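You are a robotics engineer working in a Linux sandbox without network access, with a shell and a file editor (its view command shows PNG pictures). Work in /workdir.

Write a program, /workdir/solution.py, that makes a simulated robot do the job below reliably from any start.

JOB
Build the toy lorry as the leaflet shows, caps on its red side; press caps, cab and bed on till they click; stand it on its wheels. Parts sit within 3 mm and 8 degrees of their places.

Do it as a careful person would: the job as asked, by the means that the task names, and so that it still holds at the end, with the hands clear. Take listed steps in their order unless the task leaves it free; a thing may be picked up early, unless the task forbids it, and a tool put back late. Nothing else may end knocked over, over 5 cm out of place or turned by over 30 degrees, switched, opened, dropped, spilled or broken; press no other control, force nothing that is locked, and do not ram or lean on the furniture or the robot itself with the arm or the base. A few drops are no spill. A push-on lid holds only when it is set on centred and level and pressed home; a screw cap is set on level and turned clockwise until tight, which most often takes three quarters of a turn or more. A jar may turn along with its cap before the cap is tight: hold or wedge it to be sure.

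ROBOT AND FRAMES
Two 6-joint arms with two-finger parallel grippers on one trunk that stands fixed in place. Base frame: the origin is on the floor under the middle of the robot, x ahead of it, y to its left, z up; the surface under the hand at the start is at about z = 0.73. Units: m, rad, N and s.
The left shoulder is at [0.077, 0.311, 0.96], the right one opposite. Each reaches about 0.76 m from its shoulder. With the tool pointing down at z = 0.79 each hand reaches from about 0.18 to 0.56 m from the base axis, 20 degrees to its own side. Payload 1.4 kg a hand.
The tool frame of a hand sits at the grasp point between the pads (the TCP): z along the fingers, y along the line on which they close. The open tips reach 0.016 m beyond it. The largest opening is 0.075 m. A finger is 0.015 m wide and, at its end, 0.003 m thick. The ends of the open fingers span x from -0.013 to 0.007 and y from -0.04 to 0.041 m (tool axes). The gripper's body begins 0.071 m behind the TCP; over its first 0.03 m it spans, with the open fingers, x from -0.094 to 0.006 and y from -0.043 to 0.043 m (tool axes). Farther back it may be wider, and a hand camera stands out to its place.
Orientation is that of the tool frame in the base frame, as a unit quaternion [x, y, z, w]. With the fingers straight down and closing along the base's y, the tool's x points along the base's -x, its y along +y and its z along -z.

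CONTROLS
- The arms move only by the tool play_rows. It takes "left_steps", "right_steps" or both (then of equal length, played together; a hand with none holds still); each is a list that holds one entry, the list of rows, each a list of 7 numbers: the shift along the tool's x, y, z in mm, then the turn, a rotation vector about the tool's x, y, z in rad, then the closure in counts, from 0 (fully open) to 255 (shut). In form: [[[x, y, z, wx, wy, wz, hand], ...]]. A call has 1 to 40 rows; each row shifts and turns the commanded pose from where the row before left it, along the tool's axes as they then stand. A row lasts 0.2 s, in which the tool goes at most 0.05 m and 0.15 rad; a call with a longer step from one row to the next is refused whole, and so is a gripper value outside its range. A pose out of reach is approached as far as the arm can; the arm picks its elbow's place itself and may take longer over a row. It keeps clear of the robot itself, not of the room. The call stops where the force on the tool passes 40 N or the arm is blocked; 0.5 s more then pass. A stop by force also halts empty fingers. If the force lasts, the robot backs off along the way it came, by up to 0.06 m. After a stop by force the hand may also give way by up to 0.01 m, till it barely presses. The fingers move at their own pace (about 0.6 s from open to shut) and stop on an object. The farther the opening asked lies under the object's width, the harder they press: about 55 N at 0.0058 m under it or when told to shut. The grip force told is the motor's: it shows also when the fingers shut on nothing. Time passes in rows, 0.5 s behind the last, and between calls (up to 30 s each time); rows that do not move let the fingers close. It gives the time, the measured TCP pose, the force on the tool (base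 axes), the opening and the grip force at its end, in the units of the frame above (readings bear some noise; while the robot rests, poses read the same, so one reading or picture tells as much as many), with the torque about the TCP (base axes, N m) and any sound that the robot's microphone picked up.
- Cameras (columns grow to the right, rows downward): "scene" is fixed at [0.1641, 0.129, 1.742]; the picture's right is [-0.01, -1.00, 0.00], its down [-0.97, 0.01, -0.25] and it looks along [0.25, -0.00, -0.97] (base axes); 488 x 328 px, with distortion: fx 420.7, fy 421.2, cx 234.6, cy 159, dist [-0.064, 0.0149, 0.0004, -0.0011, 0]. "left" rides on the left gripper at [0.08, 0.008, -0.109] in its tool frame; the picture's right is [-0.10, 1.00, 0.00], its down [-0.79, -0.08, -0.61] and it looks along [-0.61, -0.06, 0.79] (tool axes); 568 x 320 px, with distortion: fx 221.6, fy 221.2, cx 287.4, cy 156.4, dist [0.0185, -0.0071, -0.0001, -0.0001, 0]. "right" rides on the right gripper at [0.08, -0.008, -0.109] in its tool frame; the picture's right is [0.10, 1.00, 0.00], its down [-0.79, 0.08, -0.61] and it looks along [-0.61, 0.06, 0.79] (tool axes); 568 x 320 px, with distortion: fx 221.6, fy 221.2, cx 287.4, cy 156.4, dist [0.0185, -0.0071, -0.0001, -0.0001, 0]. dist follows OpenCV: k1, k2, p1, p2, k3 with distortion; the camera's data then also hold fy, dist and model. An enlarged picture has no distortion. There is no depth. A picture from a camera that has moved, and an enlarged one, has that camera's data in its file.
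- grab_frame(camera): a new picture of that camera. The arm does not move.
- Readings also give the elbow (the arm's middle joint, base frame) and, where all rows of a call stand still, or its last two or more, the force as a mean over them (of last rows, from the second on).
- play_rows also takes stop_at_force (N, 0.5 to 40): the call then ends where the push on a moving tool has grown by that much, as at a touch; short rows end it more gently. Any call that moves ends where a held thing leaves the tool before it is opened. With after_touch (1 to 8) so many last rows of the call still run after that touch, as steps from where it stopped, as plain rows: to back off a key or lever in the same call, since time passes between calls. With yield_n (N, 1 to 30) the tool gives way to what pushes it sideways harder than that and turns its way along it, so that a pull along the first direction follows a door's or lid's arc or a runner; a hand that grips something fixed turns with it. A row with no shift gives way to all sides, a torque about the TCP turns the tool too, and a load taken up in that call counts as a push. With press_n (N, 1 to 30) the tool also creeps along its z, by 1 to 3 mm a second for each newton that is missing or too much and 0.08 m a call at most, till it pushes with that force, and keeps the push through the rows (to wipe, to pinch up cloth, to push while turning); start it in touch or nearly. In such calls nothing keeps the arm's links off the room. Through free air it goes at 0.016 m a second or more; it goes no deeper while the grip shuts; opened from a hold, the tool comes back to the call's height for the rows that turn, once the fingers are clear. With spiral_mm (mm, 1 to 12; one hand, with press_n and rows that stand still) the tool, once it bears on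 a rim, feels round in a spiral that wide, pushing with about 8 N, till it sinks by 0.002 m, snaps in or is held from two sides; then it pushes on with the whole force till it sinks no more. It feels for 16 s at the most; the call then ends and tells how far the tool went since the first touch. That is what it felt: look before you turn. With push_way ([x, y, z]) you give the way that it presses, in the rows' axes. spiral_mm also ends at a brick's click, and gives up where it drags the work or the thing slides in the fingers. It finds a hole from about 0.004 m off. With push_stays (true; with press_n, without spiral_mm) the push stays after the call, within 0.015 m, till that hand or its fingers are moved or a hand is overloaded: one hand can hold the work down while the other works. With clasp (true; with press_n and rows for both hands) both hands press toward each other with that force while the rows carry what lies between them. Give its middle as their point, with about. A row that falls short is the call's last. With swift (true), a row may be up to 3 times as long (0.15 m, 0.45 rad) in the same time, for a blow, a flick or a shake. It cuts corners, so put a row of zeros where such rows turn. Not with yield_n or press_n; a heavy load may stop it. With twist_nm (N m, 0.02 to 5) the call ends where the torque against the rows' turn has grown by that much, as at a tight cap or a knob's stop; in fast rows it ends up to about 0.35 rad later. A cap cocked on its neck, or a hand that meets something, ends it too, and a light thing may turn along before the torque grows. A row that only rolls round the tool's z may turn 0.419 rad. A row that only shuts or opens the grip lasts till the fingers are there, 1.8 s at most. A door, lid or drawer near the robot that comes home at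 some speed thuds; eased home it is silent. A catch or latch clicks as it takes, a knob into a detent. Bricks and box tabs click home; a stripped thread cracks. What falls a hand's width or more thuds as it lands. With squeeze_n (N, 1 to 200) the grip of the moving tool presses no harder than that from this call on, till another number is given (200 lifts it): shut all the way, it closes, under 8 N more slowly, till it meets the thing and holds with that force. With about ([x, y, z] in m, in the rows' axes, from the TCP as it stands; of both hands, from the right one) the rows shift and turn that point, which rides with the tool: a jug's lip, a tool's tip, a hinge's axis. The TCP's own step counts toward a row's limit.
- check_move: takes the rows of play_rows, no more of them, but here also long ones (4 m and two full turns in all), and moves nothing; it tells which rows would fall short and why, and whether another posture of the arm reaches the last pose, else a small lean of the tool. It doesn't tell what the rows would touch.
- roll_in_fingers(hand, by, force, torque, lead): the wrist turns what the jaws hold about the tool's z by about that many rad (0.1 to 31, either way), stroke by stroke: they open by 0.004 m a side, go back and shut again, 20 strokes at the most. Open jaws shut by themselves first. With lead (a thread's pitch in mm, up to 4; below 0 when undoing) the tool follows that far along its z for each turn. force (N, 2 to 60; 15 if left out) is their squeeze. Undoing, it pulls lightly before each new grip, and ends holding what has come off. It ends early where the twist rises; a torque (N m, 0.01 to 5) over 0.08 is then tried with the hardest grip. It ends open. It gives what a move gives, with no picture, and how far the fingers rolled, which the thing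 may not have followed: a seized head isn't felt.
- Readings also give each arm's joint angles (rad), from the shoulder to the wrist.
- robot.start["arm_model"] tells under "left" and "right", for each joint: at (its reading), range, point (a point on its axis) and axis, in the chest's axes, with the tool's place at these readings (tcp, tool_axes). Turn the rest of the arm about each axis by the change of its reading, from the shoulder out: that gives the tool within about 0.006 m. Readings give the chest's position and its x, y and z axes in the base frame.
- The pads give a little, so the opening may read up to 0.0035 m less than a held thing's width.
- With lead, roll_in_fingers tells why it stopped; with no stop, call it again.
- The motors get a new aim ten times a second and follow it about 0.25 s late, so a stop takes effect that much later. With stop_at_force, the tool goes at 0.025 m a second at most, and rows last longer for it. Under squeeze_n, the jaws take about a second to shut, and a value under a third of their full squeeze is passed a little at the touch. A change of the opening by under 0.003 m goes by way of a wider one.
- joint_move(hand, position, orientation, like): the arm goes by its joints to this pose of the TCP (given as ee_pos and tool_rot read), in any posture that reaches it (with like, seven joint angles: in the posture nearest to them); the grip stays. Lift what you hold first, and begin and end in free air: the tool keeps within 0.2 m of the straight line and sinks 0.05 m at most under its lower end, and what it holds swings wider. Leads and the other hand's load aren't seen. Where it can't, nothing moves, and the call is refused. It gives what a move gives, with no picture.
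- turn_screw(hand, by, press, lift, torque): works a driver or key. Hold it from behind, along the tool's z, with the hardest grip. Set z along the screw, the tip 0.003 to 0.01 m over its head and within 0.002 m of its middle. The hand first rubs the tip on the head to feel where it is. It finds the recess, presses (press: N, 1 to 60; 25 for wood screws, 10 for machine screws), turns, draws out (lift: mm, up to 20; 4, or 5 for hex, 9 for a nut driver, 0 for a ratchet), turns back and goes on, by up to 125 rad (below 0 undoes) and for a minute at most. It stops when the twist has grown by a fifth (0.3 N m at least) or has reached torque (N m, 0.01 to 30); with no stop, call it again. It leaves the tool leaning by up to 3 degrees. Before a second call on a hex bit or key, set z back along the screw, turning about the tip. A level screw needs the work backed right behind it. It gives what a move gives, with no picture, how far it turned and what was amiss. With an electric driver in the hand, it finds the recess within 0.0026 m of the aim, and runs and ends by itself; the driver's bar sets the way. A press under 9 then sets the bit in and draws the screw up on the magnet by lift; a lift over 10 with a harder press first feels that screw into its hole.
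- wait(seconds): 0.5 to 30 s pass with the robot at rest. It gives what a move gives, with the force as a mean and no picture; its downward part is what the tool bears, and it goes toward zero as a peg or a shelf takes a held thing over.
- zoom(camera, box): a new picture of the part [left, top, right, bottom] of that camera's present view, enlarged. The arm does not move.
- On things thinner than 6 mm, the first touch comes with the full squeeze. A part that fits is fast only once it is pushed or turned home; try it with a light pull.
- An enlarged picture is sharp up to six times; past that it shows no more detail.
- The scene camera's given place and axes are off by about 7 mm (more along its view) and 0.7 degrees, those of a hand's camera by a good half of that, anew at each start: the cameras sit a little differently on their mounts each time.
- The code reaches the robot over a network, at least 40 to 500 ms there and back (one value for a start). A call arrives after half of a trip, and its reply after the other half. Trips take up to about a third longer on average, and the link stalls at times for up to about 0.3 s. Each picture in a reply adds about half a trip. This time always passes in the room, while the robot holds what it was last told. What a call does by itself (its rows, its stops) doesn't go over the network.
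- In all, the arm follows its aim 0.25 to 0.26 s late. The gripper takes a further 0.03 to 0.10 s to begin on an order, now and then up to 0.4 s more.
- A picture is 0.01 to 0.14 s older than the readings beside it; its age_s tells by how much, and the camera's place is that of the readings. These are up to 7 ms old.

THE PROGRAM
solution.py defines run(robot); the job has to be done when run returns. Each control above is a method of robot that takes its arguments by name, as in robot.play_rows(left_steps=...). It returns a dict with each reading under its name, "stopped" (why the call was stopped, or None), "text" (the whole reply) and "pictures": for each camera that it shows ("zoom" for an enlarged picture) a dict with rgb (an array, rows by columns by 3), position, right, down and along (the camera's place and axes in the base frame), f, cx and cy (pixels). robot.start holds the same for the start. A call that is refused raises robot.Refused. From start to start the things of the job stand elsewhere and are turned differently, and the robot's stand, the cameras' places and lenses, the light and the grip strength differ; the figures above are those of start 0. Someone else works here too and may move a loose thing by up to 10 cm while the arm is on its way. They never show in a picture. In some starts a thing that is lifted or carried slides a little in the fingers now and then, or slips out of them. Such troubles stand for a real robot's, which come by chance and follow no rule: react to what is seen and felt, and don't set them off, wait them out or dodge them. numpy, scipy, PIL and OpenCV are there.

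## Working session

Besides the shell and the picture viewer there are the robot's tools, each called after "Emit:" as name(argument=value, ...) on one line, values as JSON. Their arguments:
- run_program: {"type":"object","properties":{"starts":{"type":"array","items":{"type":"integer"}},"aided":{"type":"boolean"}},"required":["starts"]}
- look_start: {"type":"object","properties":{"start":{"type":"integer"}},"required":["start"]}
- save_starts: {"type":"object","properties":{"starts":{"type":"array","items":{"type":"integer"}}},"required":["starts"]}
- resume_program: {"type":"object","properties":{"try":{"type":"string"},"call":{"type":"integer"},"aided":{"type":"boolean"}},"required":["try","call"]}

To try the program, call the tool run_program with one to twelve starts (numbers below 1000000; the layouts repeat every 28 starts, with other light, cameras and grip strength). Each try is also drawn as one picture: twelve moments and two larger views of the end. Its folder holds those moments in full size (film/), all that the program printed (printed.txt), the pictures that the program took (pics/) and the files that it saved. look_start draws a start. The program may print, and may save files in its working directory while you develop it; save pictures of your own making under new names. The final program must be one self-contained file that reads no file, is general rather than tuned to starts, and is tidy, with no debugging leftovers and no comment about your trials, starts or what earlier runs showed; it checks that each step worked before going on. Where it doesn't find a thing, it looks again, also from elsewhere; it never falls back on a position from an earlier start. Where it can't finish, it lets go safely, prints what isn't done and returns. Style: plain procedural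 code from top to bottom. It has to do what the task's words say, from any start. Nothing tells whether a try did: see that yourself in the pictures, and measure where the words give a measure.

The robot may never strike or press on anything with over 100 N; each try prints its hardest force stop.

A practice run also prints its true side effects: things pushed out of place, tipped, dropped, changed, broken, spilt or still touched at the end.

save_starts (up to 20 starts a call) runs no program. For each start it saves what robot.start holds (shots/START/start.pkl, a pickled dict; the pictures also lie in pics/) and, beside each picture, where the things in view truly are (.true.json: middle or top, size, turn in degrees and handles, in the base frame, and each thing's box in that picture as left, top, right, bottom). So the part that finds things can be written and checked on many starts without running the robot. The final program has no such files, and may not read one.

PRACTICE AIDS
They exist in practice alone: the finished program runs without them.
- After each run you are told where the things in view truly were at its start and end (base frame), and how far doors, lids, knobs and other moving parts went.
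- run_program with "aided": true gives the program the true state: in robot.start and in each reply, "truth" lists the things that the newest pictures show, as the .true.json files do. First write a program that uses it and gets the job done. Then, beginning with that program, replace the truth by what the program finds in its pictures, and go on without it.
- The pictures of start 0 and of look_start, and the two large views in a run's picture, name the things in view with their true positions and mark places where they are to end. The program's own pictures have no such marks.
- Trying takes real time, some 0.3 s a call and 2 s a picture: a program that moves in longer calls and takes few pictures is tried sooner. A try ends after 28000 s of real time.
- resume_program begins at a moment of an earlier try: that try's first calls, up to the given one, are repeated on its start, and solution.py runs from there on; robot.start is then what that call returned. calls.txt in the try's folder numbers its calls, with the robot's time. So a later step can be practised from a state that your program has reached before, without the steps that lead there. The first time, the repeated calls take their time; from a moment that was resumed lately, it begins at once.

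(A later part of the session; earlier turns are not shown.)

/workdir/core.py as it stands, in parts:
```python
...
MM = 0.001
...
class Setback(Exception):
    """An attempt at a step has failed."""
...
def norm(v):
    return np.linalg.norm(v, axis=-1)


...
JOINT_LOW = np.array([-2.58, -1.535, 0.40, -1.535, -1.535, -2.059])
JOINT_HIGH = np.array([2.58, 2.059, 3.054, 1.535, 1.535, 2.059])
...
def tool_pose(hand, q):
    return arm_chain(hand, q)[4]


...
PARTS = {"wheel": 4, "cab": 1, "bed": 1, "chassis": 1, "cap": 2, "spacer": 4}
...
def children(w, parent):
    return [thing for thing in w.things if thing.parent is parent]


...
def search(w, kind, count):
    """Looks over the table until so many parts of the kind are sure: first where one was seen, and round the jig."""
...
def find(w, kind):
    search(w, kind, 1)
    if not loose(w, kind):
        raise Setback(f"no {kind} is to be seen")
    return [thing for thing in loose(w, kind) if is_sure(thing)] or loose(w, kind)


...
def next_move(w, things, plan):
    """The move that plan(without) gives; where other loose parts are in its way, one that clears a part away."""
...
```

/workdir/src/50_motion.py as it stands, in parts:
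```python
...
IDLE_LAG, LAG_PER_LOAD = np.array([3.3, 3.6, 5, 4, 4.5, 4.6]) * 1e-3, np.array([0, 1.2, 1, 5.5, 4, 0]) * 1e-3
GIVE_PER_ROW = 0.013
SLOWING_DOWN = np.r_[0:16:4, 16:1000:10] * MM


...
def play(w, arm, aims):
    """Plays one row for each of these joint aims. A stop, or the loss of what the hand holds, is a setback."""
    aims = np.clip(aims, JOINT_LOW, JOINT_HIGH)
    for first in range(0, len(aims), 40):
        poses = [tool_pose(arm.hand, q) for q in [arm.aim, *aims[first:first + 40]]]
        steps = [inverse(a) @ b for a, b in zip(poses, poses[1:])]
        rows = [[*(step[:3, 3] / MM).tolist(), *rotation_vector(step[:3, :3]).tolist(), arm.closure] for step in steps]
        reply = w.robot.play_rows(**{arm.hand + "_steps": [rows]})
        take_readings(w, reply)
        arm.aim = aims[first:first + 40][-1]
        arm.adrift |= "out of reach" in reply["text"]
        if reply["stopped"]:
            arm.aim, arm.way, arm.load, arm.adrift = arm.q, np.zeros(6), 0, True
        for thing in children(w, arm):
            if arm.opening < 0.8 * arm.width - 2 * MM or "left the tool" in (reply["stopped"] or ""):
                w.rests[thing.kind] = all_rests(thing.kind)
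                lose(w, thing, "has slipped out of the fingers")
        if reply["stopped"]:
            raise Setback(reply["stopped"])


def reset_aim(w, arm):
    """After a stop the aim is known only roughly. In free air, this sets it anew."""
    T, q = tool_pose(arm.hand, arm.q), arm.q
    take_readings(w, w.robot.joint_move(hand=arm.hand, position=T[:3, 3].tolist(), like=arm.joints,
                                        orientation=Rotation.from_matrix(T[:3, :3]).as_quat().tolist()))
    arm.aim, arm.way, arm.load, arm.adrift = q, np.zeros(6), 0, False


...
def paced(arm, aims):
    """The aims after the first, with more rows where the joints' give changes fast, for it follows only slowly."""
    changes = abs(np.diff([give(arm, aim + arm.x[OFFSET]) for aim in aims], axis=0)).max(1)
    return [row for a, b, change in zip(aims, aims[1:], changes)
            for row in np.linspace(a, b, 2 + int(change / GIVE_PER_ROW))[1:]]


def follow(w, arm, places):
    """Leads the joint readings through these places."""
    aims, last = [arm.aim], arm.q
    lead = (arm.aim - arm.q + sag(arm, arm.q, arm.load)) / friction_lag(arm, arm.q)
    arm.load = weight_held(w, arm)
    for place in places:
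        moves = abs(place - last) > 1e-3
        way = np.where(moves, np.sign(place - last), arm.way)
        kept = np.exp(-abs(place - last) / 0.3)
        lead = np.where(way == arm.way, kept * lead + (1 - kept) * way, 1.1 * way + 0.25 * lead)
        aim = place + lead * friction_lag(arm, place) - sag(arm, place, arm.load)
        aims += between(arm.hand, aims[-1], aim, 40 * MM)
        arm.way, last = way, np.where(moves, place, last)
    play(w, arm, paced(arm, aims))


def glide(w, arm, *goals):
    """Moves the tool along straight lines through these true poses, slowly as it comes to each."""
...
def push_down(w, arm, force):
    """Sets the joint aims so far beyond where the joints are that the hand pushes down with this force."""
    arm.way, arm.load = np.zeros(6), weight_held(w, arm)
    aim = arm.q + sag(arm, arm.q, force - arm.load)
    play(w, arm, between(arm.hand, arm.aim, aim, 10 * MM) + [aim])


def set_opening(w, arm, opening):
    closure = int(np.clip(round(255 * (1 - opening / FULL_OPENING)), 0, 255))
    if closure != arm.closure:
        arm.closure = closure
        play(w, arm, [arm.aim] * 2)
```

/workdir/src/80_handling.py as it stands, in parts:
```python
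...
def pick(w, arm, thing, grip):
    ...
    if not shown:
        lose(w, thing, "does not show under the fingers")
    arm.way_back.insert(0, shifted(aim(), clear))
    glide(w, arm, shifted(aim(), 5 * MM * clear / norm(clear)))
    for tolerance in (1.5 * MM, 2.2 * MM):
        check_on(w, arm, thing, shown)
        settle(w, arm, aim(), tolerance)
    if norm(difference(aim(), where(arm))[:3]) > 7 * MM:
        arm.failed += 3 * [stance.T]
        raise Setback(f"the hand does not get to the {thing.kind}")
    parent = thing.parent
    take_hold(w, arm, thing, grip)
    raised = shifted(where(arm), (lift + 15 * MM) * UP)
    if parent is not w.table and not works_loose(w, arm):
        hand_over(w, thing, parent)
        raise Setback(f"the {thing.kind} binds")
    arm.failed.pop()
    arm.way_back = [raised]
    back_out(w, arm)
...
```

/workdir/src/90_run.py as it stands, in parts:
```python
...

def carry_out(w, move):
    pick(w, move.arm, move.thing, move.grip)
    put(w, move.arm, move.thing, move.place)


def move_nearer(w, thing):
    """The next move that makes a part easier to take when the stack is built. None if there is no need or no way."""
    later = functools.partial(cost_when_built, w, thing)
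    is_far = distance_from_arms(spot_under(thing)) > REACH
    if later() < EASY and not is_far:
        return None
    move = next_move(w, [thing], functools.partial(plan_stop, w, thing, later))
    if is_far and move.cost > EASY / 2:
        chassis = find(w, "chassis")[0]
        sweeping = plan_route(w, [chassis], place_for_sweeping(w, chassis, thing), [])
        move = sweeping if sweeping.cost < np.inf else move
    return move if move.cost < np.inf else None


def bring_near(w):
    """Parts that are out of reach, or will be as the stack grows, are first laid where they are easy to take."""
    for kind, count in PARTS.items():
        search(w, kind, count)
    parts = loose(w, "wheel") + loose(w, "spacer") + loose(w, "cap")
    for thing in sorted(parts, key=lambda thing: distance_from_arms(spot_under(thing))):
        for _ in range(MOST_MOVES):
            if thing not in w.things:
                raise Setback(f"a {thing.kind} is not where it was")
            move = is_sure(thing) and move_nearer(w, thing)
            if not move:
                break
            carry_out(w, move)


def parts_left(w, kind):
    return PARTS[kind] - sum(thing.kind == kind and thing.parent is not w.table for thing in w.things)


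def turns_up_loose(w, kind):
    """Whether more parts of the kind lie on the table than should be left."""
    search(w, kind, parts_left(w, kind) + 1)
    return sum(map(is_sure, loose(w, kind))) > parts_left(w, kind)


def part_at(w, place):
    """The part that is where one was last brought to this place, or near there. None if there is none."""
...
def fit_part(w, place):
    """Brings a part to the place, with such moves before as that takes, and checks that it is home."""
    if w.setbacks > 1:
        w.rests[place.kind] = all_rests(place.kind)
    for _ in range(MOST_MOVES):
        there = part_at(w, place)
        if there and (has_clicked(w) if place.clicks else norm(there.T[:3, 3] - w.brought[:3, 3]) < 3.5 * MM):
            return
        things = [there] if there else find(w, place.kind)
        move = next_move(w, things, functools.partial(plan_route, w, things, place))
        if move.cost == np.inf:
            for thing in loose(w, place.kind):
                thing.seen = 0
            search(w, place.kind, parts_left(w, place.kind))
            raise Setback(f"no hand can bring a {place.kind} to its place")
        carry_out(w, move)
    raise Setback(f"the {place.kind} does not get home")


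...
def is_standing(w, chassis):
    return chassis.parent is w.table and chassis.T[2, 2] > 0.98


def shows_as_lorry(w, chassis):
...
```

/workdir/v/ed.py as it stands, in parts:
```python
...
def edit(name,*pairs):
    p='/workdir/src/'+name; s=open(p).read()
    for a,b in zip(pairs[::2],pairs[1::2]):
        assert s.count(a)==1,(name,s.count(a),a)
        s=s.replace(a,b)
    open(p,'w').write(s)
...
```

View /workdir/runs/047_start207/film.png

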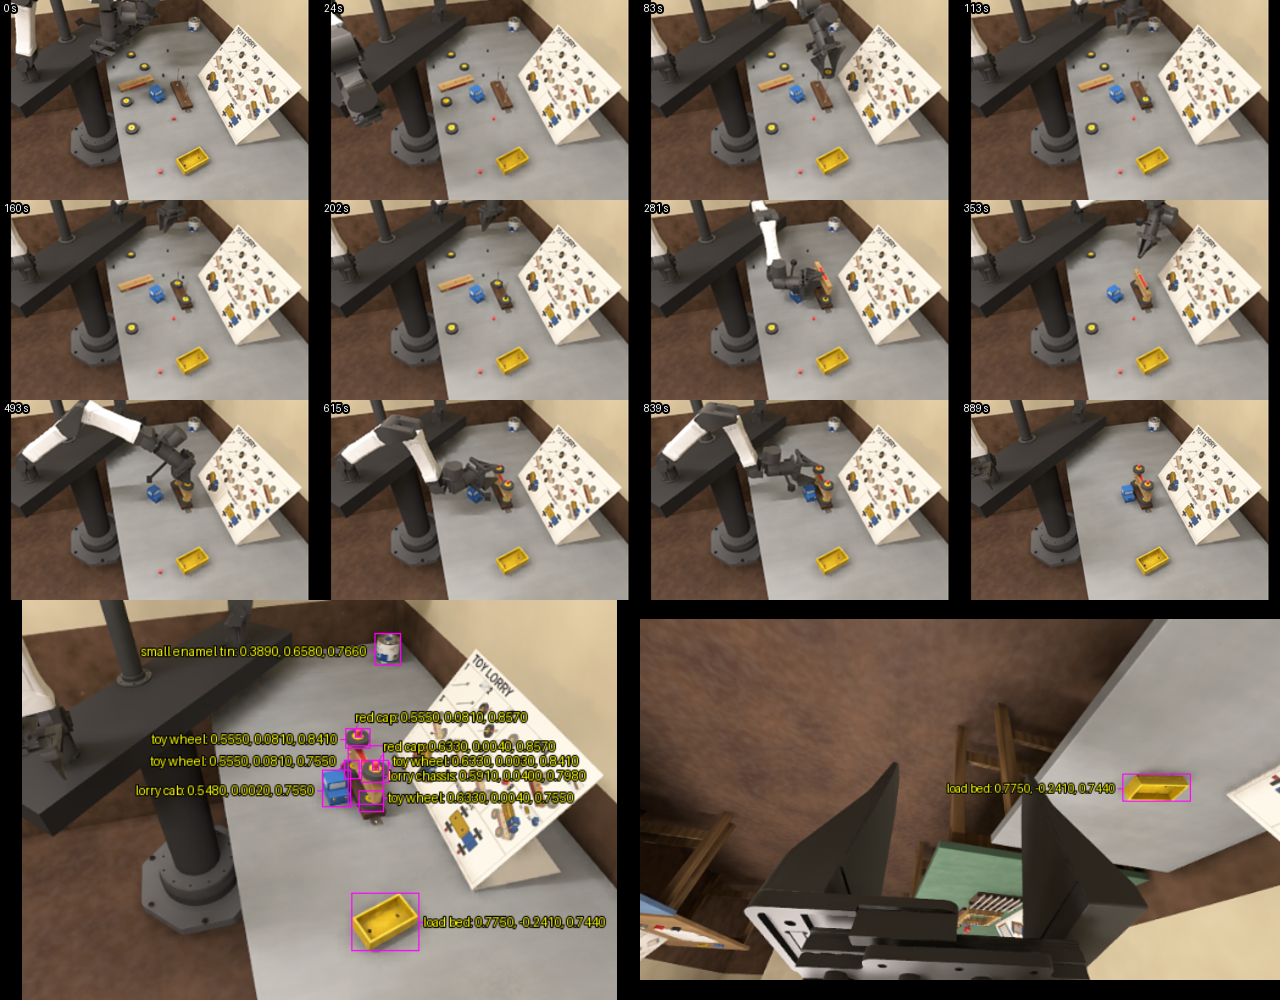

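```bash
cd /workdir && awk '/SETBACK the cab is not/{f=1} f' runs/047_start211/log.txt | cut -c1-220 | head -70; grep -B6 "SETBACK the cab is not" runs/047_start211/log.txt | cut -c1-200
```

```text
 431   631 SETBACK the cab is not where it was
 432   632  push 0 F [ 0.1 -0.3  0.2] at 
 435   636  look_for chassis True [ 0.4 -8.9 68. ] cha+0.98/1.2 whe+0.98/1.1 spa+0.95/0.8 whe+0.99/0.9 spa+1.00/0.2
 435   636 MOVE cost 32.9 ('bed', 'table') cpu 80
 435   636 PICK bed left [482.8  79.7 729.9] up [-0.  0.  1.] dir 0 gripcost 0.0 w54
 438   671  at lean 20 q [-28.  43.  79.  39.  10.  39.] | bed+1.00/0.4 cha+0.74/2.7 whe+1.00/0.2
 439   671  check True tool z 99 | bed+1.00/1.4 whe+0.89/0.4
 441   674  check True tool z 56 | bed+1.00/1.1
 443   677  check True tool z 32 | bed+1.00/1.2
 447   681  settled 4 [ 0.2  1.2 -0.9]
 448   681  check True tool z 31 | bed+1.00/1.4
 448   681  settled 0 [-0.5 -0.7 -0.4]
 451   685  held 52.8 [-0.9  0.   0.8] [ 0.  -0.3  0.1] (1.0, 1.39, 0.87)
 451   685 PUT bed on table
 453   687  at lean 20 q [-46.  36.  98.  25.  -7. -12.] | bed+0.85/0.9 jig+1.00/1.1 cha+0.94/1.0 whe+0.93/1.1 whe+1.00/1.1 cap+1.00/0.8 whe+0.95/0.9
 456   690  in h32 miss [-1.5  0.4 -2.4]  | bed+1.00/0.3 whe+0.93/1.2
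 458   692  in h10 miss [1.1 1.3 0.2]  | bed+1.00/0.4
 460   695  push 0 F [ 0.6 -0.3  3. ] at 
 462   700 MOVE cost 23.7 ('chassis', 'table') cpu 19
 462   700 PICK chassis left [609.3 112.9 798. ] up [-0. -1.  0.] dir 30.0 gripcost 2.5 w44
 465   726  at lean 86 q [-37.  50. 118. -74. -64. -93.] | cha+0.91/2.1 whe+0.98/0.8 whe+0.98/1.5 cap+0.96/0.6 whe+1.00/2.7 whe+0.83/0.2 cap+1.00/0.3
 466   726  check True tool z 153 | cha+0.85/2.8 whe+0.95/1.0 whe+0.97/1.0 cap+0.93/0.6 whe+1.00/1.5 whe+1.00/0.2 cap+0.95/0.8
 468   729  check True tool z 109 | jig+0.81/2.0 cha+0.84/0.9 whe+1.00/0.7 spa+1.00/0.6 whe+0.98/1.3 cap+1.00/0.8 spa+1.00/0.2 whe+0.96/0.8 cap+1.00/0.5
 470   732  check True tool z 84 | jig+0.83/1.6 cha+0.93/1.7 whe+0.96/1.2 spa+0.93/0.3 spa+1.00/0.3 whe+0.97/1.6 cap+1.00/0.7 spa+1.00/0.1 whe+1.00/1.1
 472   734  check True tool z 88 | jig+0.97/2.6 cha-0.25/1.9 whe-0.56/1.6 spa-0.60/2.9 spa-0.39/4.5 whe-0.39/6.6 cap-0.05/0.1 spa-0.40/0.6 whe-0.35/0.7
 475   740 STOPPED stopped in row 5 (left hand): the arm was blocked (forearm on something outside); the commanded pose is now the measured one
 475   740 SETBACK stopped in row 5 (left hand): the arm was blocked (forearm on something outside); the commanded pose is now the measured one
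 476   741  push 0 F [-2.7  0.1 -0.1] at 
 479   747  look_for chassis True [ 0.4 -8.9 68. ] cha+0.81/3.6 whe+0.98/1.2 whe+0.96/1.3 cap+0.87/0.7 whe+0.93/0.4 spa+1.00/0.1 whe+0.91/0.6 cap+0.96/0.3
 479   747 MOVE cost 24.1 ('chassis', 'table') cpu 16
 479   747 PICK chassis left [609.1 113.  797.9] up [-0. -1.  0.] dir 30.0 gripcost 2.5 w44
 483   772  at lean 86 q [-37.  51. 118. -76. -38.  88.] | jig+1.00/2.1 cha+0.87/1.3 whe+0.95/0.3 whe+1.00/0.7 cap+0.91/0.8 whe+1.00/1.2 whe+0.98/1.8 cap+0.82/0.6
 484   772  check True tool z 145 | jig+0.99/1.3 cha+0.77/1.6 whe+0.93/0.4 whe+0.98/0.6 cap+0.90/0.5 whe+0.96/0.7 spa+1.00/0.3 whe+0.99/0.8 cap+0.91/1.2
 486   775  check True tool z 109 | jig+1.00/1.8 cha+0.98/3.2 spa+1.00/0.3 whe+0.87/1.0 cap+0.90/0.2 whe+0.97/0.6 spa+0.91/0.6 spa+1.00/0.1 whe+1.00/0.5 cap+1.00/0.6
 488   777  check True tool z 86 | jig+1.00/0.9 cha+0.93/2.5 spa+1.00/0.2 whe+1.00/1.5 whe+0.92/1.1 spa+1.00/0.6 spa+1.00/0.2 whe+0.92/0.8 cap+0.86/0.7
 490   780  check True tool z 86 | jig+0.98/2.2 cha-0.64/3.8 spa-0.00/0.1 whe-0.33/4.7 whe-0.60/1.0 spa-0.13/0.8 spa-0.06/3.1 whe+0.76/3.2 cap-0.07/0.2
 493   786 STOPPED stopped in row 5 (left hand): the arm was blocked (forearm on something outside); the commanded pose is now the measured one
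 493   786 SETBACK stopped in row 5 (left hand): the arm was blocked (forearm on something outside); the commanded pose is now the measured one
 494   786  push 0 F [-1.4 -0.9  0.7] at 
 497   792  look_for chassis True [ 0.4 -8.9 68.1] jig+0.99/2.8 cha+0.83/2.7 whe+1.00/1.4 whe+0.97/0.6 cap+0.84/0.6 whe+0.95/0.4 spa+1.00/0.3 whe+0.99/0.7 cap+0.90/0.6
 497   792 MOVE cost 29.3 ('chassis', 'table') cpu 16
 497   792 PICK chassis left [609.1 113.1 798. ] up [-0. -1.  0.] dir 30.0 gripcost 2.5 w44
 501   817  at lean 86 q [-39.  51. 114. -67. -69. -96.] | cha+0.93/1.7 whe+0.96/1.0 whe+0.99/1.0 cap+1.00/1.2 whe+0.95/1.9 whe+0.89/1.5 cap+1.00/0.3
 502   817  check True tool z 146 | cha+0.88/1.7 whe+0.93/1.0 whe+0.99/0.5 cap+0.89/0.6 whe+1.00/1.2 whe+0.97/0.5 cap+1.00/0.4
 504   820  check True tool z 110 | jig+0.80/1.8 cha+0.80/1.3 whe+0.97/1.7 spa+1.00/0.7 spa+1.00/0.5 whe+0.95/0.6 cap+1.00/0.5 whe+0.93/0.5 spa+1.00/0.3 whe+0.97/0.8 cap+1.00/0.3
 506   823  check True tool z 80 | cha+0.89/1.9 whe+0.96/1.4 spa+0.88/0.5 spa+1.00/0.1 whe+1.00/1.6 cap+1.00/0.3 spa+1.00/0.3 whe+1.00/1.0
 508   825  check True tool z 84 | cha-0.32/1.5 whe-0.55/2.2 spa+0.73/1.5 spa-0.11/0.1 whe-0.43/7.1 cap-0.00/0.2 spa-0.20/0.2 whe-0.40/0.5
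 512   832 STOPPED stopped in row 4 (left hand): the force on the tool passed its limit at 40 N (the readings are from after the stop); the commanded pose is now the measured one
 512   832 SETBACK stopped in row 4 (left hand): the force on the tool passed its limit at 40 N (the readings are from after the stop); the commanded pose is now the measured one
 513   833  push 0 F [-2.5 -0.5  1.7] at 
 516   838  look_for chassis True [ 0.4 -9.  68.1] cha+0.87/2.5 whe+1.00/0.8 spa+1.00/0.7 whe+0.94/0.9 cap+0.91/0.7 whe+1.00/0.6 spa+1.00/0.2 whe+0.93/0.5 cap+0.96/0.4
 516   838 MOVE cost 29.6 ('chassis', 'table') cpu 18
 516   838 PICK chassis right [609.1 113.1 798. ] up [-0. -1.  0.] dir 30.0 gripcost 2.5 w44
 521   870  at lean 86 q [ 42.  62.  91. -55.   6. -90.] | cha+0.80/0.9 whe+0.92/1.4 whe+0.95/2.7 cap+0.96/1.4 whe+1.00/1.9 whe+1.00/0.6 cap+1.00/0.3
 522   870  check True tool z 148 | jig+1.00/0.8 cha+0.83/1.6 whe+1.00/1.1 whe+1.00/1.1 cap+1.00/0.9 whe+0.97/1.6 whe+0.99/1.2 cap+1.00/1.5
 524   874  check True tool z 110 | jig+0.97/0.2 cha+0.80/1.3 whe+0.97/1.5 spa+1.00/0.1 whe+0.88/1.5 cap+0.94/1.3 spa+1.00/0.5 whe+0.90/2.0 cap+1.00/0.5
 526   876  check True tool z 70 | jig+1.00/1.5 cha+0.99/1.2 whe+0.96/1.3 spa+0.87/0.5 spa+1.00/0.7 whe+0.99/1.9 cap+1.00/1.1 whe+1.00/1.4 spa+1.00/0.8 whe+1.00/1.4
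 528   879  check True tool z 66 | cha+0.93/0.8 whe+0.97/0.9 spa+0.82/0.5 spa+0.73/0.5 whe+1.00/1.5 whe+1.00/1.1 spa+1.00/0.2 whe+1.00/1.2
 529   880  settled 1 [ 1.3 -0.2 -1. ]
 530   880  check True tool z 70 | cha+0.90/1.1 whe+0.99/1.0 spa+0.75/0.4 spa+0.91/0.5 whe+1.00/1.2 spa+1.00/0.5 whe+1.00/0.6
 530   880  settled 0 [-0.2  0.2 -0.9]
 532   884  height 5.4 of 0.0 side [ 0.9 -0.7] turn [ 0.2 -0.1  0.2] F [ 1.1  1.3 -4.4]
 532   884  height 5.4 of 0.0 side [ 0.9 -0.7] turn [ 0.2 -0.1  0.2] F [ 1.1  1.3 -4.4]
 533   885  height 13.5 of 0.0 side [ 0.4 -0.7] turn [ 0.3 -0.3  0.1] F [ 0.5  1.8 -3.5]
 533   885  height 13.5 of 0.0 side [ 0.4 -0.7] turn [ 0.3 -0.3  0.1] F [ 0.5  1.8 -3.5]
 534   886  height 18.3 of 0.0 side [-0.1 -0.5] turn [-0.   0.2 -0.2] F [ 2.   2.3 -4.1]
 534   886  height 18.3 of 0.0 side [-0.1 -0.5] turn [-0.   0.2 -0.2] F [ 2.   2.3 -4.1]
 536   888 SLID chassis [-1.6 -0.8 -0.6  2.7  0.1 -2. ] 0.74/1.4 -> 0.94/3.7
 536   888  held 43.7 [ 0.5 -0.5  0.2] [ 2.2  0.1 -1.6] (0.94, 3.7, 0.62)
 536   888 PUT chassis on table
 424   592 STEP 13 stand_lorry cpu 91
 425   592  look_for chassis True [ 0.4 -8.9 68. ] cha+0.98/0.9 whe+0.96/1.2 cap+1.00/0.4 whe+0.93/1.4 cap+1.00/0.5
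 425   592 MOVE cost 33.5 ('cab', 'table') cpu 95
 425   592 PICK cab left [375.   0. 730.] up [0. 0. 1.] dir 1714 gripcost 0.0 w46
 428   628  at lean 10 q [-43.  40.  79.  55. -12. -70.] | cab+0.55/0.5 bed+0.98/1.7 jig+1.00/0.5 cha+0.79/0.2 whe+1.00/1.7 whe+0.95/0.7
 429   628  check True tool z 119 | cab+0.47/1.0
 431   631 SETBACK the cab is not where it was
```

```bash
cd /workdir && python3 - <<'EOF'
import re
t=open('runs/047_start207/texts.txt').read()
for b in re.split(r'\n(?=\d+ \w+ \{)',t):
    n=int(b.split()[0])
    if 489<=n<=506:
        print('\n'.join(l[:260] for l in b.splitlines() if not l.startswith(('left_','chest','right_moment','right_width','right_grip'))));print()
EOF
```

```text
489 play_rows {} t: 777.4
right_ee_pos: [0.5596, 0.0343, 0.8585]
right_tool_rot: [0.383, 0.528, 0.643, 0.401]
right_contact_force: [-1.9, -1.0, 0.2]
right_joint angles: [0.567, 1.206, 0.0, 1.803, -1.588, 1.749, 1.613]
right_elbow: [0.285, -0.1571, 1.054]
right joints allow a turn about the tool's z of: [0.0, 0.0]
stops so far: 3, the hardest at 40 N

490 play_rows {} t: 778.2
right_ee_pos: [0.5596, 0.0343, 0.8585]
right_tool_rot: [0.383, 0.528, 0.643, 0.401]
right_contact_force: [-1.3, -0.7, -0.4]
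right_joint angles: [0.567, 1.206, 0.0, 1.803, -1.588, 1.749, 1.613]
right_elbow: [0.285, -0.1571, 1.054]
right hand out of reach, approached as far as the arm can: row 1 (row 1: joint 4 at its end (1 is at the shoulder); short by 0.009 m and 0.035 rad)
right joints allow a turn about the tool's z of: [0.0, 0.0]
stops so far: 3, the hardest at 40 N

491 play_rows {} t: 779.5
right_ee_pos: [0.5591, 0.034, 0.8642]
right_tool_rot: [0.379, 0.521, 0.65, 0.404]
right_contact_force: [-5.2, -3.2, 1.7]
right_mean force: [-4.54, -3.03, 2.2]
right_joint angles: [0.567, 1.203, 0.0, 1.805, -1.609, 1.749, 1.613]
right_elbow: [0.2849, -0.157, 1.0551]
right joints allow a turn about the tool's z of: [0.0, 0.0]
stops so far: 3, the hardest at 40 N

492 play_rows {} t: 780.3
right_ee_pos: [0.5591, 0.034, 0.8643]
right_tool_rot: [0.379, 0.521, 0.65, 0.404]
right_contact_force: [-3.7, -2.9, 2.5]
right_joint angles: [0.567, 1.203, 0.0, 1.805, -1.609, 1.749, 1.613]
right_elbow: [0.2849, -0.157, 1.0551]
right hand out of reach, approached as far as the arm can: row 1 (row 1: joint 4 at its end (1 is at the shoulder); short by 0.004 m and 0.017 rad)
right joints allow a turn about the tool's z of: [0.0, 0.0]
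stops so far: 3, the hardest at 40 N

494 play_rows {} t: 782.4
right_ee_pos: [0.5604, 0.0345, 0.8554]
right_tool_rot: [0.385, 0.534, 0.639, 0.399]
right_contact_force: [-0.3, -0.8, -0.5]
right_mean force: [-0.79, -0.75, 0.15]
right_joint angles: [0.565, 1.203, 0.0, 1.805, -1.573, 1.749, 1.613]
right_elbow: [0.2849, -0.157, 1.0551]
right joints allow a turn about the tool's z of: [0.0, 0.0]
stops so far: 3, the hardest at 40 N

495 play_rows {} t: 783.3
right_ee_pos: [0.5604, 0.0344, 0.8554]
right_tool_rot: [0.385, 0.534, 0.639, 0.399]
right_contact_force: [0.0, -0.7, 0.3]
right_joint angles: [0.565, 1.203, 0.0, 1.805, -1.573, 1.749, 1.613]
right_elbow: [0.2849, -0.157, 1.0551]
right hand out of reach, approached as far as the arm can: row 1 (row 1: joint 4 at its end (1 is at the shoulder); short by 0.028 m and 0.035 rad)
right joints allow a turn about the tool's z of: [0.0, 0.0]
stops so far: 3, the hardest at 40 N

498 play_rows {} t: 796.1
right_ee_pos: [0.5599, 0.0339, 0.8684]
right_tool_rot: [0.38, 0.516, 0.654, 0.402]
right_contact_force: [-0.9, -0.1, 0.4]
right_mean force: [-0.6, 0.02, 0.73]
right_joint angles: [0.565, 1.201, 0.0, 1.799, -1.613, 1.749, 1.621]
right_elbow: [0.285, -0.1571, 1.0561]
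right joints allow a turn about the tool's z of: [0.0, 0.0]
stops so far: 3, the hardest at 40 N

499 play_rows {} t: 799.6
right_ee_pos: [0.6651, 0.0614, 0.8764]
right_tool_rot: [0.603, 0.683, 0.271, 0.31]
right_contact_force: [-22.9, -3.3, 19.6]
right_joint angles: [0.583, 1.349, 0.0, 0.356, 0.679, 2.002, 1.855]
right_elbow: [0.292, -0.1469, 1.018]
right hand out of reach, approached as far as the arm can: row 13 (row 13: the arm is stretched; short by 0.024 m and 0.052 rad)
right joints allow a turn about the tool's z of: [0.349, 0.0]
stops so far: 3, the hardest at 40 N

500 joint_move {'hand': 'right', 'position': [0.6651, 0.061400000000000066, 0.8763999999999998], 'like': [0.583, 1.349, 0.0, 0.356, 0.679, 2.002, 1.855], 'orientation': [0.603108870977704, 0.6831233148885107, 0.2710489287478571, 0.31005597015437514]} t: 800.6
right_ee_pos: [0.674, 0.0684, 0.9204]
right_tool_rot: [0.62, 0.646, 0.321, 0.309]
right_contact_force: [-7.6, -3.6, 4.2]
right_joint angles: [0.585, 1.311, 0.0, 0.335, 0.651, 1.997, 1.92]
right_elbow: [0.2891, -0.1481, 1.0282]
stops so far: 3, the hardest at 40 N

503 play_rows {} t: 810.5
right_ee_pos: [0.5895, 0.0567, 0.8692]
right_tool_rot: [0.605, 0.669, 0.431, 0.023]
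right_contact_force: [1.1, 0.4, -0.5]
right_joint angles: [0.471, 0.906, 0.0, 1.414, -0.047, 1.33, 2.053]
right_elbow: [0.263, -0.1971, 1.123]
right joints allow a turn about the tool's z of: [0.0, -4.189]
stops so far: 3, the hardest at 40 N

504 play_rows {} t: 819.1
right_ee_pos: [0.6261, 0.006, 0.8644]
right_tool_rot: [0.868, -0.209, 0.208, -0.4]
right_contact_force: [0.7, -0.8, 1.5]
right_joint angles: [0.478, 0.874, 0.0, 1.473, -0.106, 1.272, -2.044]
right_elbow: [0.258, -0.1981, 1.129]
right joints allow a turn about the tool's z of: [4.189, 0.0]
stops so far: 3, the hardest at 40 N

505 play_rows {} t: 824.5
right_ee_pos: [0.557, 0.0134, 0.8513]
right_tool_rot: [0.66, -0.275, 0.256, -0.651]
right_contact_force: [0.2, 0.0, 0.8]
right_joint angles: [0.571, 1.049, 0.0, 1.957, -1.412, 1.339, -1.555]
right_elbow: [0.269, -0.1661, 1.0922]
right joints allow a turn about the tool's z of: [3.491, -0.349]
stops so far: 3, the hardest at 40 N
```

```bash
cd /workdir && python3 - <<'EOF'
import re,glob,collections
for f in sorted(glob.glob('runs/04[0467]_start*/texts.txt')):
    t=open(f).read(); out=[]
    for b in re.split(r'\n(?=\d+ \w+ \{)',t):
        for l in b.splitlines():
            if 'out of reach' in l:
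                m=re.findall(r'row \d+: ([^;]*); short by ([\d.]+) m and ([\d.]+) rad',l)
                out.append(b.split()[0]+':'+','.join('%s %s/%s'%(a[:14],x,y) for a,x,y in m[-1:]))
    if out: print(f.split('/')[1],len(out),' | '.join(out)[:700])
EOF
cat > v/lagstat.py <<'EOF'
import sys,glob,re,numpy as np
sys.path.insert(0,'/workdir'); from core import *
rows=[]
for f in sorted(glob.glob('/workdir/runs/04[0467]_start*/moves.txt')):
    for l in open(f):
        v=np.array(l.split(),float); hand='left' if v[1] else 'right'
        q0,a0,a2,a,q=v[4:34].reshape(5,6)
        d=tool_pose(hand,a)[:3,3]-tool_pose(hand,q)[:3,3]
        rows.append((norm(d)*1000,f.split('/')[-2],int(v[0]),int(v[3]),int(v[2]),norm(v[34:37])))
for held in (0,1):
    r=sorted([x for x in rows if x[3]==held],reverse=True)
    print('held',held,len(r),np.percentile([x[0] for x in r],[50,90,99,99.9]).round(1))
    print(' '.join('%s:%d=%.0f/%.0fN'%(x[1][-3:],x[2],x[0],x[5]) for x in r[:50]))
EOF
OMP_NUM_THREADS=1 python3 v/lagstat.py
```

```text
040_start113 1 208:the arm would  0.01/0.0
044_start141 12 159:the arm would  0.017/0.105 | 163:the arm would  0.008/0.017 | 165:the arm would  0.006/0.017 | 167:the arm would  0.003/0.017 | 168:the arm would  0.003/0.017 | 169:the arm would  0.003/0.017 | 170:the arm would  0.003/0.017 | 172:the arm would  0.003/0.017 | 173:the arm would  0.003/0.017 | 174:the arm would  0.003/0.017 | 175:the arm would  0.003/0.017 | 178:joint 4 at its 0.014/0.035
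046_start169 1 169:the arm would  0.009/0.017
047_start197 3 184:the arm would  0.013/0.0 | 190:the arm would  0.005/0.017 | 209:the arm would  0.011/0.035
047_start207 6 481:joint 4 at its 0.004/0.017 | 482:joint 4 at its 0.003/0.0 | 490:joint 4 at its 0.009/0.035 | 492:joint 4 at its 0.004/0.017 | 495:joint 4 at its 0.028/0.035 | 499:the arm is str 0.024/0.052
held 0 9543 [  5.   10.8  18.1 132.9]
207:495=225/1N 207:498=218/1N 207:499=175/30N 141:179=160/1N 141:178=159/2N 207:444=156/30N 141:180=150/2N 207:489=144/2N 207:488=138/1N 207:443=134/26N 207:487=132/1N 207:486=126/2N 207:484=120/2N 141:174=118/1N 141:173=118/1N 141:175=118/1N 141:172=118/1N 141:170=116/1N 207:483=114/2N 141:169=114/1N 141:177=112/1N 141:176=111/1N 141:168=108/1N 207:482=108/2N 207:442=106/23N 207:463=104/34N 141:167=97/1N 207:481=97/1N 118:79=93/31N 118:78=86/30N 118:77=84/27N 207:424=82/29N 207:440=78/19N 207:461=78/17N 141:165=77/1N 211:511=77/37N 118:76=76/25N 211:474=72/31N 207:479=70/26N 118:74=66/23N 211:510=65/29N 207:509=64/27N 211:492=64/33N 207:530=57/19N 207:532=57/18N 211:473=56/21N 118:73=55/19N 207:533=54/19N 207:535=52/14N 211:491=50/21N
held 1 6951 [ 8.  14.4 34.4 59.4]
179:408=97/10N 207:362=72/7N 151:380=67/6N 179:407=63/7N 120:451=63/7N 204:484=63/7N 203:435=61/7N 207:399=59/7N 150:401=59/8N 155:410=58/7N 211:357=58/8N 211:419=58/6N 183:470=58/7N 183:411=57/8N 155:355=56/6N 197:589=54/6N 177:390=53/7N 141:568=53/5N 121:377=53/6N 169:547=50/4N 156:388=49/6N 199:449=49/8N 184:393=48/6N 216:591=46/7N 171:427=46/6N 203:394=46/8N 182:389=46/6N 154:406=46/5N 130:420=46/7N 199:417=46/6N 143:458=45/6N 144:360=45/6N 171:460=45/7N 143:425=45/6N 147:382=45/8N 140:354=44/8N 214:440=44/6N 135:438=44/6N 174:454=44/7N 203:404=43/5N 117:466=43/6N 175:371=43/5N 173:515=42/4N 179:452=42/9N 216:355=41/5N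 121:343=41/6N 152:392=41/6N 118:465=41/6N 155:485=40/5N 157:396=40/7N
```

```bash
cd /workdir; awk '$1>=60 && $1<=95' runs/040_start118/log.txt | cut -c1-200; echo; awk '$1>=150 && $1<=185' runs/044_start141/log.txt | cut -c1-200; python3 - <<'EOF'
import sys,glob,re,numpy as np
sys.path.insert(0,'/workdir'); from core import *
rows=[]
for f in sorted(glob.glob('/workdir/runs/04[0467]_start*/moves.txt')):
    n=f.split('/')[-2][-3:]
    if n in('207','211','141'): continue
    for l in open(f):
        v=np.array(l.split(),float); hand='left' if v[1] else 'right'
        q0,a0,a2,a,q=v[4:34].reshape(5,6)
        d=tool_pose(hand,a)[:3,3]-tool_pose(hand,q)[:3,3]
        if v[3]==0 and norm(d)>0.017: rows.append('%s:%d=%.0f/%.0fN'%(n,v[0],norm(d)*1000,norm(v[34:37])))
print(' '.join(rows))
EOF
```

```text
  60    75 NOTICED spacer [532.   70.6  -0.1] [-0.  0.  1.] 1 (0.92, 0.02, 0.67)
  61    75 SEARCHED spacer 4 calls 25 whe19(288,85) cab11(287,-322) bed18(317,-116) cha35(393,74) jig28(500,11) whe13(393,370) whe13(302,297) whe19(530,279) lea0(643,130) cap22(378,-56) spa21(419,-72)
  61    75 MOVE cost 31.2 ('spacer', 'table') cpu 29
  61    75 PICK spacer left [532.   70.5 729.9] up [-0.  0.  1.] dir 0 gripcost 14.0 w11
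  65   118  at lean 21 q [-19.  68.  42.  57.  17. -22.] | jig+1.00/1.9 axl+0.85/0.5 axl+0.83/0.4
  66   118  check True tool z 70 | axl+0.83/1.5 spa+0.87/0.8
  68   121  check True tool z 38 | axl+0.89/0.6 spa+1.00/0.6
  70   122  check True tool z 38 | axl+0.85/1.3 spa+1.00/0.9
  74   128  settled 4 [  4.2  -0.1 -12.6]
  75   128 NUDGED spacer [-0.6  0.1 -1.6  0.1  0.3 -0. ] 1.00/5.4 -> 1.00/0.6
  75   128  check True tool z 37 | axl+0.72/2.1 spa+1.00/0.6
  79   134  settled 4 [  3.9   0.3 -12.2]
  79   134 SETBACK the hand does not get to the spacer
  80   137  push 0 F [ 2.7 -0.3  2.2] at 
  82   141 MOVE cost 37.6 ('spacer', 'table') cpu 33
  82   141 PICK spacer left [532.5  70.3 729.9] up [-0. -0.  1.] dir 0 gripcost 12.0 w11
  85   173  at lean 10 q [-25.  73.  29.  68.  -4. -26.] | jig+1.00/0.3 whe+1.00/1.0 axl+0.77/1.1 axl+0.82/0.7
  86   173  check True tool z 68 | axl+0.87/1.1 spa+1.00/0.2
  88   176  check True tool z 26 | axl+0.76/1.2 spa+1.00/0.7
  90   177  check True tool z 19 | axl+0.66/1.4 spa+1.00/0.3
  91   178  settled 1 [ 0.9  0.3 -0.6]
  92   178  check True tool z 22 | spa+1.00/1.2
  92   178  settled 0 [ 0.4 -0.1 -1.1]
  95   182  held 9.5 [ 0.9 -0.   1.3] [ 0.1  0.6 -0. ] (0.98, 1.28, 0.66)
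  95   182 PUT spacer on table

 156   261 NOTICED spacer [173.5 348.3  -0.1] [ 0. -0.  1.] 1 (0.92, 0.03, 1.0)
 157   261 SEARCHED spacer 4 calls 121 cab41(465,-189) bed18(227,-320) cha49(284,-63) whe27(486,467) whe28(322,341) whe65(394,112) whe32(266,232) jig71(450,110) lea0(617,141) cap13(361,-301) spa46(583
 157   261 MOVE cost 36.0 ('spacer', 'table') cpu 32
 157   261 PICK spacer left [173.5 347.8 729.9] up [0. 0. 1.] dir 0 gripcost 14.0 w11
 161   298  at lean 28 q [ 18.  23. 131.  53. -10. -17.] | whe+0.96/0.7 spa+1.00/0.5 spa-0.42/0.3
 162   298  check True tool z 82 | spa+0.67/0.7
 164   301  check True tool z 79 | spa+0.66/0.3
 166   303  check True tool z 78 | spa-0.61/0.6
 170   308  settled 4 [ -4.7  -8.1 -55.1]
 171   308  check True tool z 77 | spa+0.67/0.5
 175   313  settled 4 [ -4.5  -7.9 -55. ]
 175   313 SETBACK the hand does not get to the spacer
 176   316  push 0 F [ 0.7 -0.5 -0.5] at 
 178   319 MOVE cost 33.7 ('spacer', 'table') cpu 38
 178   319 PICK spacer left [174.  348.1 729.9] up [ 0. -0.  1.] dir 0 gripcost 14.0 w11
 182   354  at lean 28 q [ 33.  16. 109.  79.   5.  78.] | bed+1.00/0.6 cha+1.00/0.5 whe+0.98/0.3 spa+1.00/0.6 spa+0.92/0.4
 183   354  check True tool z 175 | spa+1.00/1.4
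 185   360  check True tool z 36 | spa+0.84/0.7
117:372=17/1N 118:69=25/9N 118:71=39/12N 118:72=50/15N 118:73=55/19N 118:74=66/23N 118:76=76/25N 118:77=84/27N 118:78=86/30N 118:79=93/31N 130:265=19/1N 130:267=18/1N 132:368=18/2N 132:370=17/1N 132:399=19/3N 132:401=18/3N 144:374=18/1N 151:205=17/5N 155:133=18/3N 155:477=17/4N 155:478=18/1N 156:194=17/2N 182:441=18/1N 183:288=20/1N 183:290=18/1N 183:349=19/1N 183:351=19/1N 183:381=17/1N 183:383=17/2N 183:415=20/1N 183:453=26/9N 183:454=22/5N 183:474=17/2N 183:487=18/1N 197:184=17/1N 197:190=18/2N 197:191=18/0N 204:224=20/1N 204:226=20/1N 204:270=23/3N 204:312=19/2N 214:281=18/1N 214:283=17/1N 214:345=19/2N 216:152=17/1N 216:338=24/6N
```

```bash
cd /workdir && cp -r src src_bak10 && cat v/ed.py v/at.py && python3 - <<'EOF'
exec(open('v/ed.py').read())
edit('src/50_motion.py',
'''GIVE_PER_ROW = 0.013
''','''GIVE_PER_ROW = 0.013
HELD_UP = 30 * MM
''',
'''    aims = np.clip(aims, JOINT_LOW, JOINT_HIGH)
    for first''','''    aims, fell_short = np.clip(aims, JOINT_LOW, JOINT_HIGH), False
    for first''',
'''        arm.adrift |= "out of reach" in reply["text"]
        if reply["stopped"]:
            arm.aim, arm.way, arm.load, arm.adrift = arm.q, np.zeros(6), 0, True
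''','''        fell_short |= "out of reach" in reply["text"]
        if reply["stopped"] or (fell_short and first + 40 >= len(aims)):
            arm.aim, arm.way, arm.load, arm.adrift = arm.q, np.zeros(6), 0, True
''',
'''    """After a stop the aim is known only roughly. In free air, this sets it anew."""''',
'''    """After a stop, or a row that fell short, the aim is known only roughly. In free air, this sets it anew."""''',
'''    """Leads the joint readings through these places."""''',
'''    """Leads the joint readings through these places. An empty hand that is held up does not push on."""''',
'''    play(w, arm, paced(arm, aims))
''','''    play(w, arm, paced(arm, aims))
    if not children(w, arm) and norm((tool_pose(arm.hand, arm.aim) - tool_pose(arm.hand, arm.q))[:3, 3]) > HELD_UP:
        give_way(w, arm, "is held up")
''',
'''def set_opening(w, arm, opening):''','''def give_way(w, arm, reason):
    """Gives up the attempt: the arm goes slack, and from now on it shuns the stance that it was making for."""
    push_down(w, arm, 0)
    arm.failed += 3 * arm.failed[-1:]
    raise Setback(f"the {arm.hand} hand {reason}")


def set_opening(w, arm, opening):''')
edit('src/80_handling.py',
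'''        arm.failed += 3 * [stance.T]
        raise Setback(f"the hand does not get to the {thing.kind}")
''','''        give_way(w, arm, f"does not get to the {thing.kind}")
''')
edit('src/90_run.py',
'''def move_nearer(w, thing):''','''def parts_left(w, kind):
    return PARTS[kind] - sum(thing.kind == kind and thing.parent is not w.table for thing in w.things)


def take_stock(w):
    """Looks for the loose parts whose place is not known, so that no hand comes down on one."""
    for kind in w.sought:
        search(w, kind, parts_left(w, kind))


def move_nearer(w, thing):''',
'''    for kind, count in PARTS.items():
        search(w, kind, count)
    parts =''','''    take_stock(w)
    parts =''',
'''            carry_out(w, move)


def parts_left(w, kind):
    return PARTS[kind] - sum(thing.kind == kind and thing.parent is not w.table for thing in w.things)
''','''            carry_out(w, move)
''',
'''        things = [there] if there else find(w, place.kind)
''','''        take_stock(w)
        things = [there] if there else find(w, place.kind)
''',
'''            return chassis
        move = next_move(''','''            return chassis
        take_stock(w)
        move = next_move(''')
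EOF
diff -r src_bak10 src; awk 'length>120' src/[0-9]*.py
```

```text
import sys
def edit(name,*pairs):
    p='/workdir/src/'+name; s=open(p).read()
    for a,b in zip(pairs[::2],pairs[1::2]):
        assert s.count(a)==1,(name,s.count(a),a)
        s=s.replace(a,b)
    open(p,'w').write(s)
def swap(name,start,end,new):
    """Replaces from the line that begins with start up to (not including) the one that begins with end."""
    p='/workdir/src/'+name; s=open(p).read()
    assert s.count('\n'+start)==1,(start,s.count('\n'+start))
    i=s.index('\n'+start)+1; j=s.index('\n'+end,i)+1 if end else len(s)
    open(p,'w').write(s[:i]+new+s[j:])
"""python3 v/at.py RUN CALL: dumps the world as it is when call CALL+1 is about to be made -> v/st/RUN_CALL.pkl"""
import os,sys
RUN,CALL=sys.argv[1],int(sys.argv[2]); n=RUN[:3]
os.environ['CORE']='/workdir/v/core_%s.py'%n; os.environ['DEVF']='/workdir/v/dev_%s.py'%n
exec(open('/workdir/t_replay.py').read())
DEV.shots=False
def _pl(r,w,arm,aims):
    if DEV.calls==CALL: dump(w,'/workdir/v/st/%s_%d.pkl'%(RUN,CALL)); print('dumped'); raise Stop()
wrap('play',after=_pl)
try: state_at(RUN,CALL+1)
except AttributeError: passTraceback (most recent call last):
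  File "<stdin>", line 2, in <module>
  File "<string>", line 3, in edit
FileNotFoundError: [Errno 2] No such file or directory: '/workdir/src/src/50_motion.py'
```

```bash
cd /workdir && ls && cat v/ed.py && cat build.py && wc -l src/*.py && diff -rq src src_bak10
```

```text
__pycache__
an1.py
an2.py
an3.py
bt.sh
build.py
core.py
kin0.py
lib.py
meas.py
mont.py
p_a.py
p_b.py
p_c.py
p_stiff.py
p_survey.py
pics
runs
shots
solution.py
src
src_bak1
src_bak10
src_bak2
src_bak3
src_bak4
src_bak5
src_bak6
src_bak7
src_bak8
src_bak9
start0
t_cal.py
t_col.py
t_dense.py
t_det.py
t_dim.py
t_err.py
t_fing.py
t_fing2.py
t_fric.py
t_lag.py
t_lag2.py
t_list.py
t_lorry.py
t_m.py
t_model.py
t_off.py
t_plan.py
t_rect.py
t_replay.py
t_stand.py
t_stat.py
t_stiff.py
t_true.py
t_why.py
v
import sys
def edit(name,*pairs):
    p='/workdir/src/'+name; s=open(p).read()
    for a,b in zip(pairs[::2],pairs[1::2]):
        assert s.count(a)==1,(name,s.count(a),a)
        s=s.replace(a,b)
    open(p,'w').write(s)
def swap(name,start,end,new):
    """Replaces from the line that begins with start up to (not including) the one that begins with end."""
    p='/workdir/src/'+name; s=open(p).read()
    assert s.count('\n'+start)==1,(start,s.count('\n'+start))
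    i=s.index('\n'+start)+1; j=s.index('\n'+end,i)+1 if end else len(s)
    open(p,'w').write(s[:i]+new+s[j:])
import glob,sys
src=''.join(open(f).read() for f in sorted(glob.glob('/workdir/src/[0-9]*.py')))
open('/workdir/core.py','w').write(src)
if len(sys.argv)>1 and sys.argv[1]=='final': open('/workdir/solution.py','w').write(src)
elif len(sys.argv)>1: open('/workdir/solution.py','w').write(src+'\n\n'+open('/workdir/src/dev.py').read()+'\n'+''.join(a+'\n' for a in sys.argv[2:]))
   153 src/10_geometry.py
   124 src/20_shapes.py
   222 src/30_filter.py
   199 src/40_vision.py
   128 src/50_motion.py
   124 src/55_room.py
   354 src/60_looking.py
   133 src/65_survey.py
   361 src/70_planning.py
   265 src/80_handling.py
   231 src/90_run.py
   154 src/dev.py
    32 src/tumble.py
  2480 total
```

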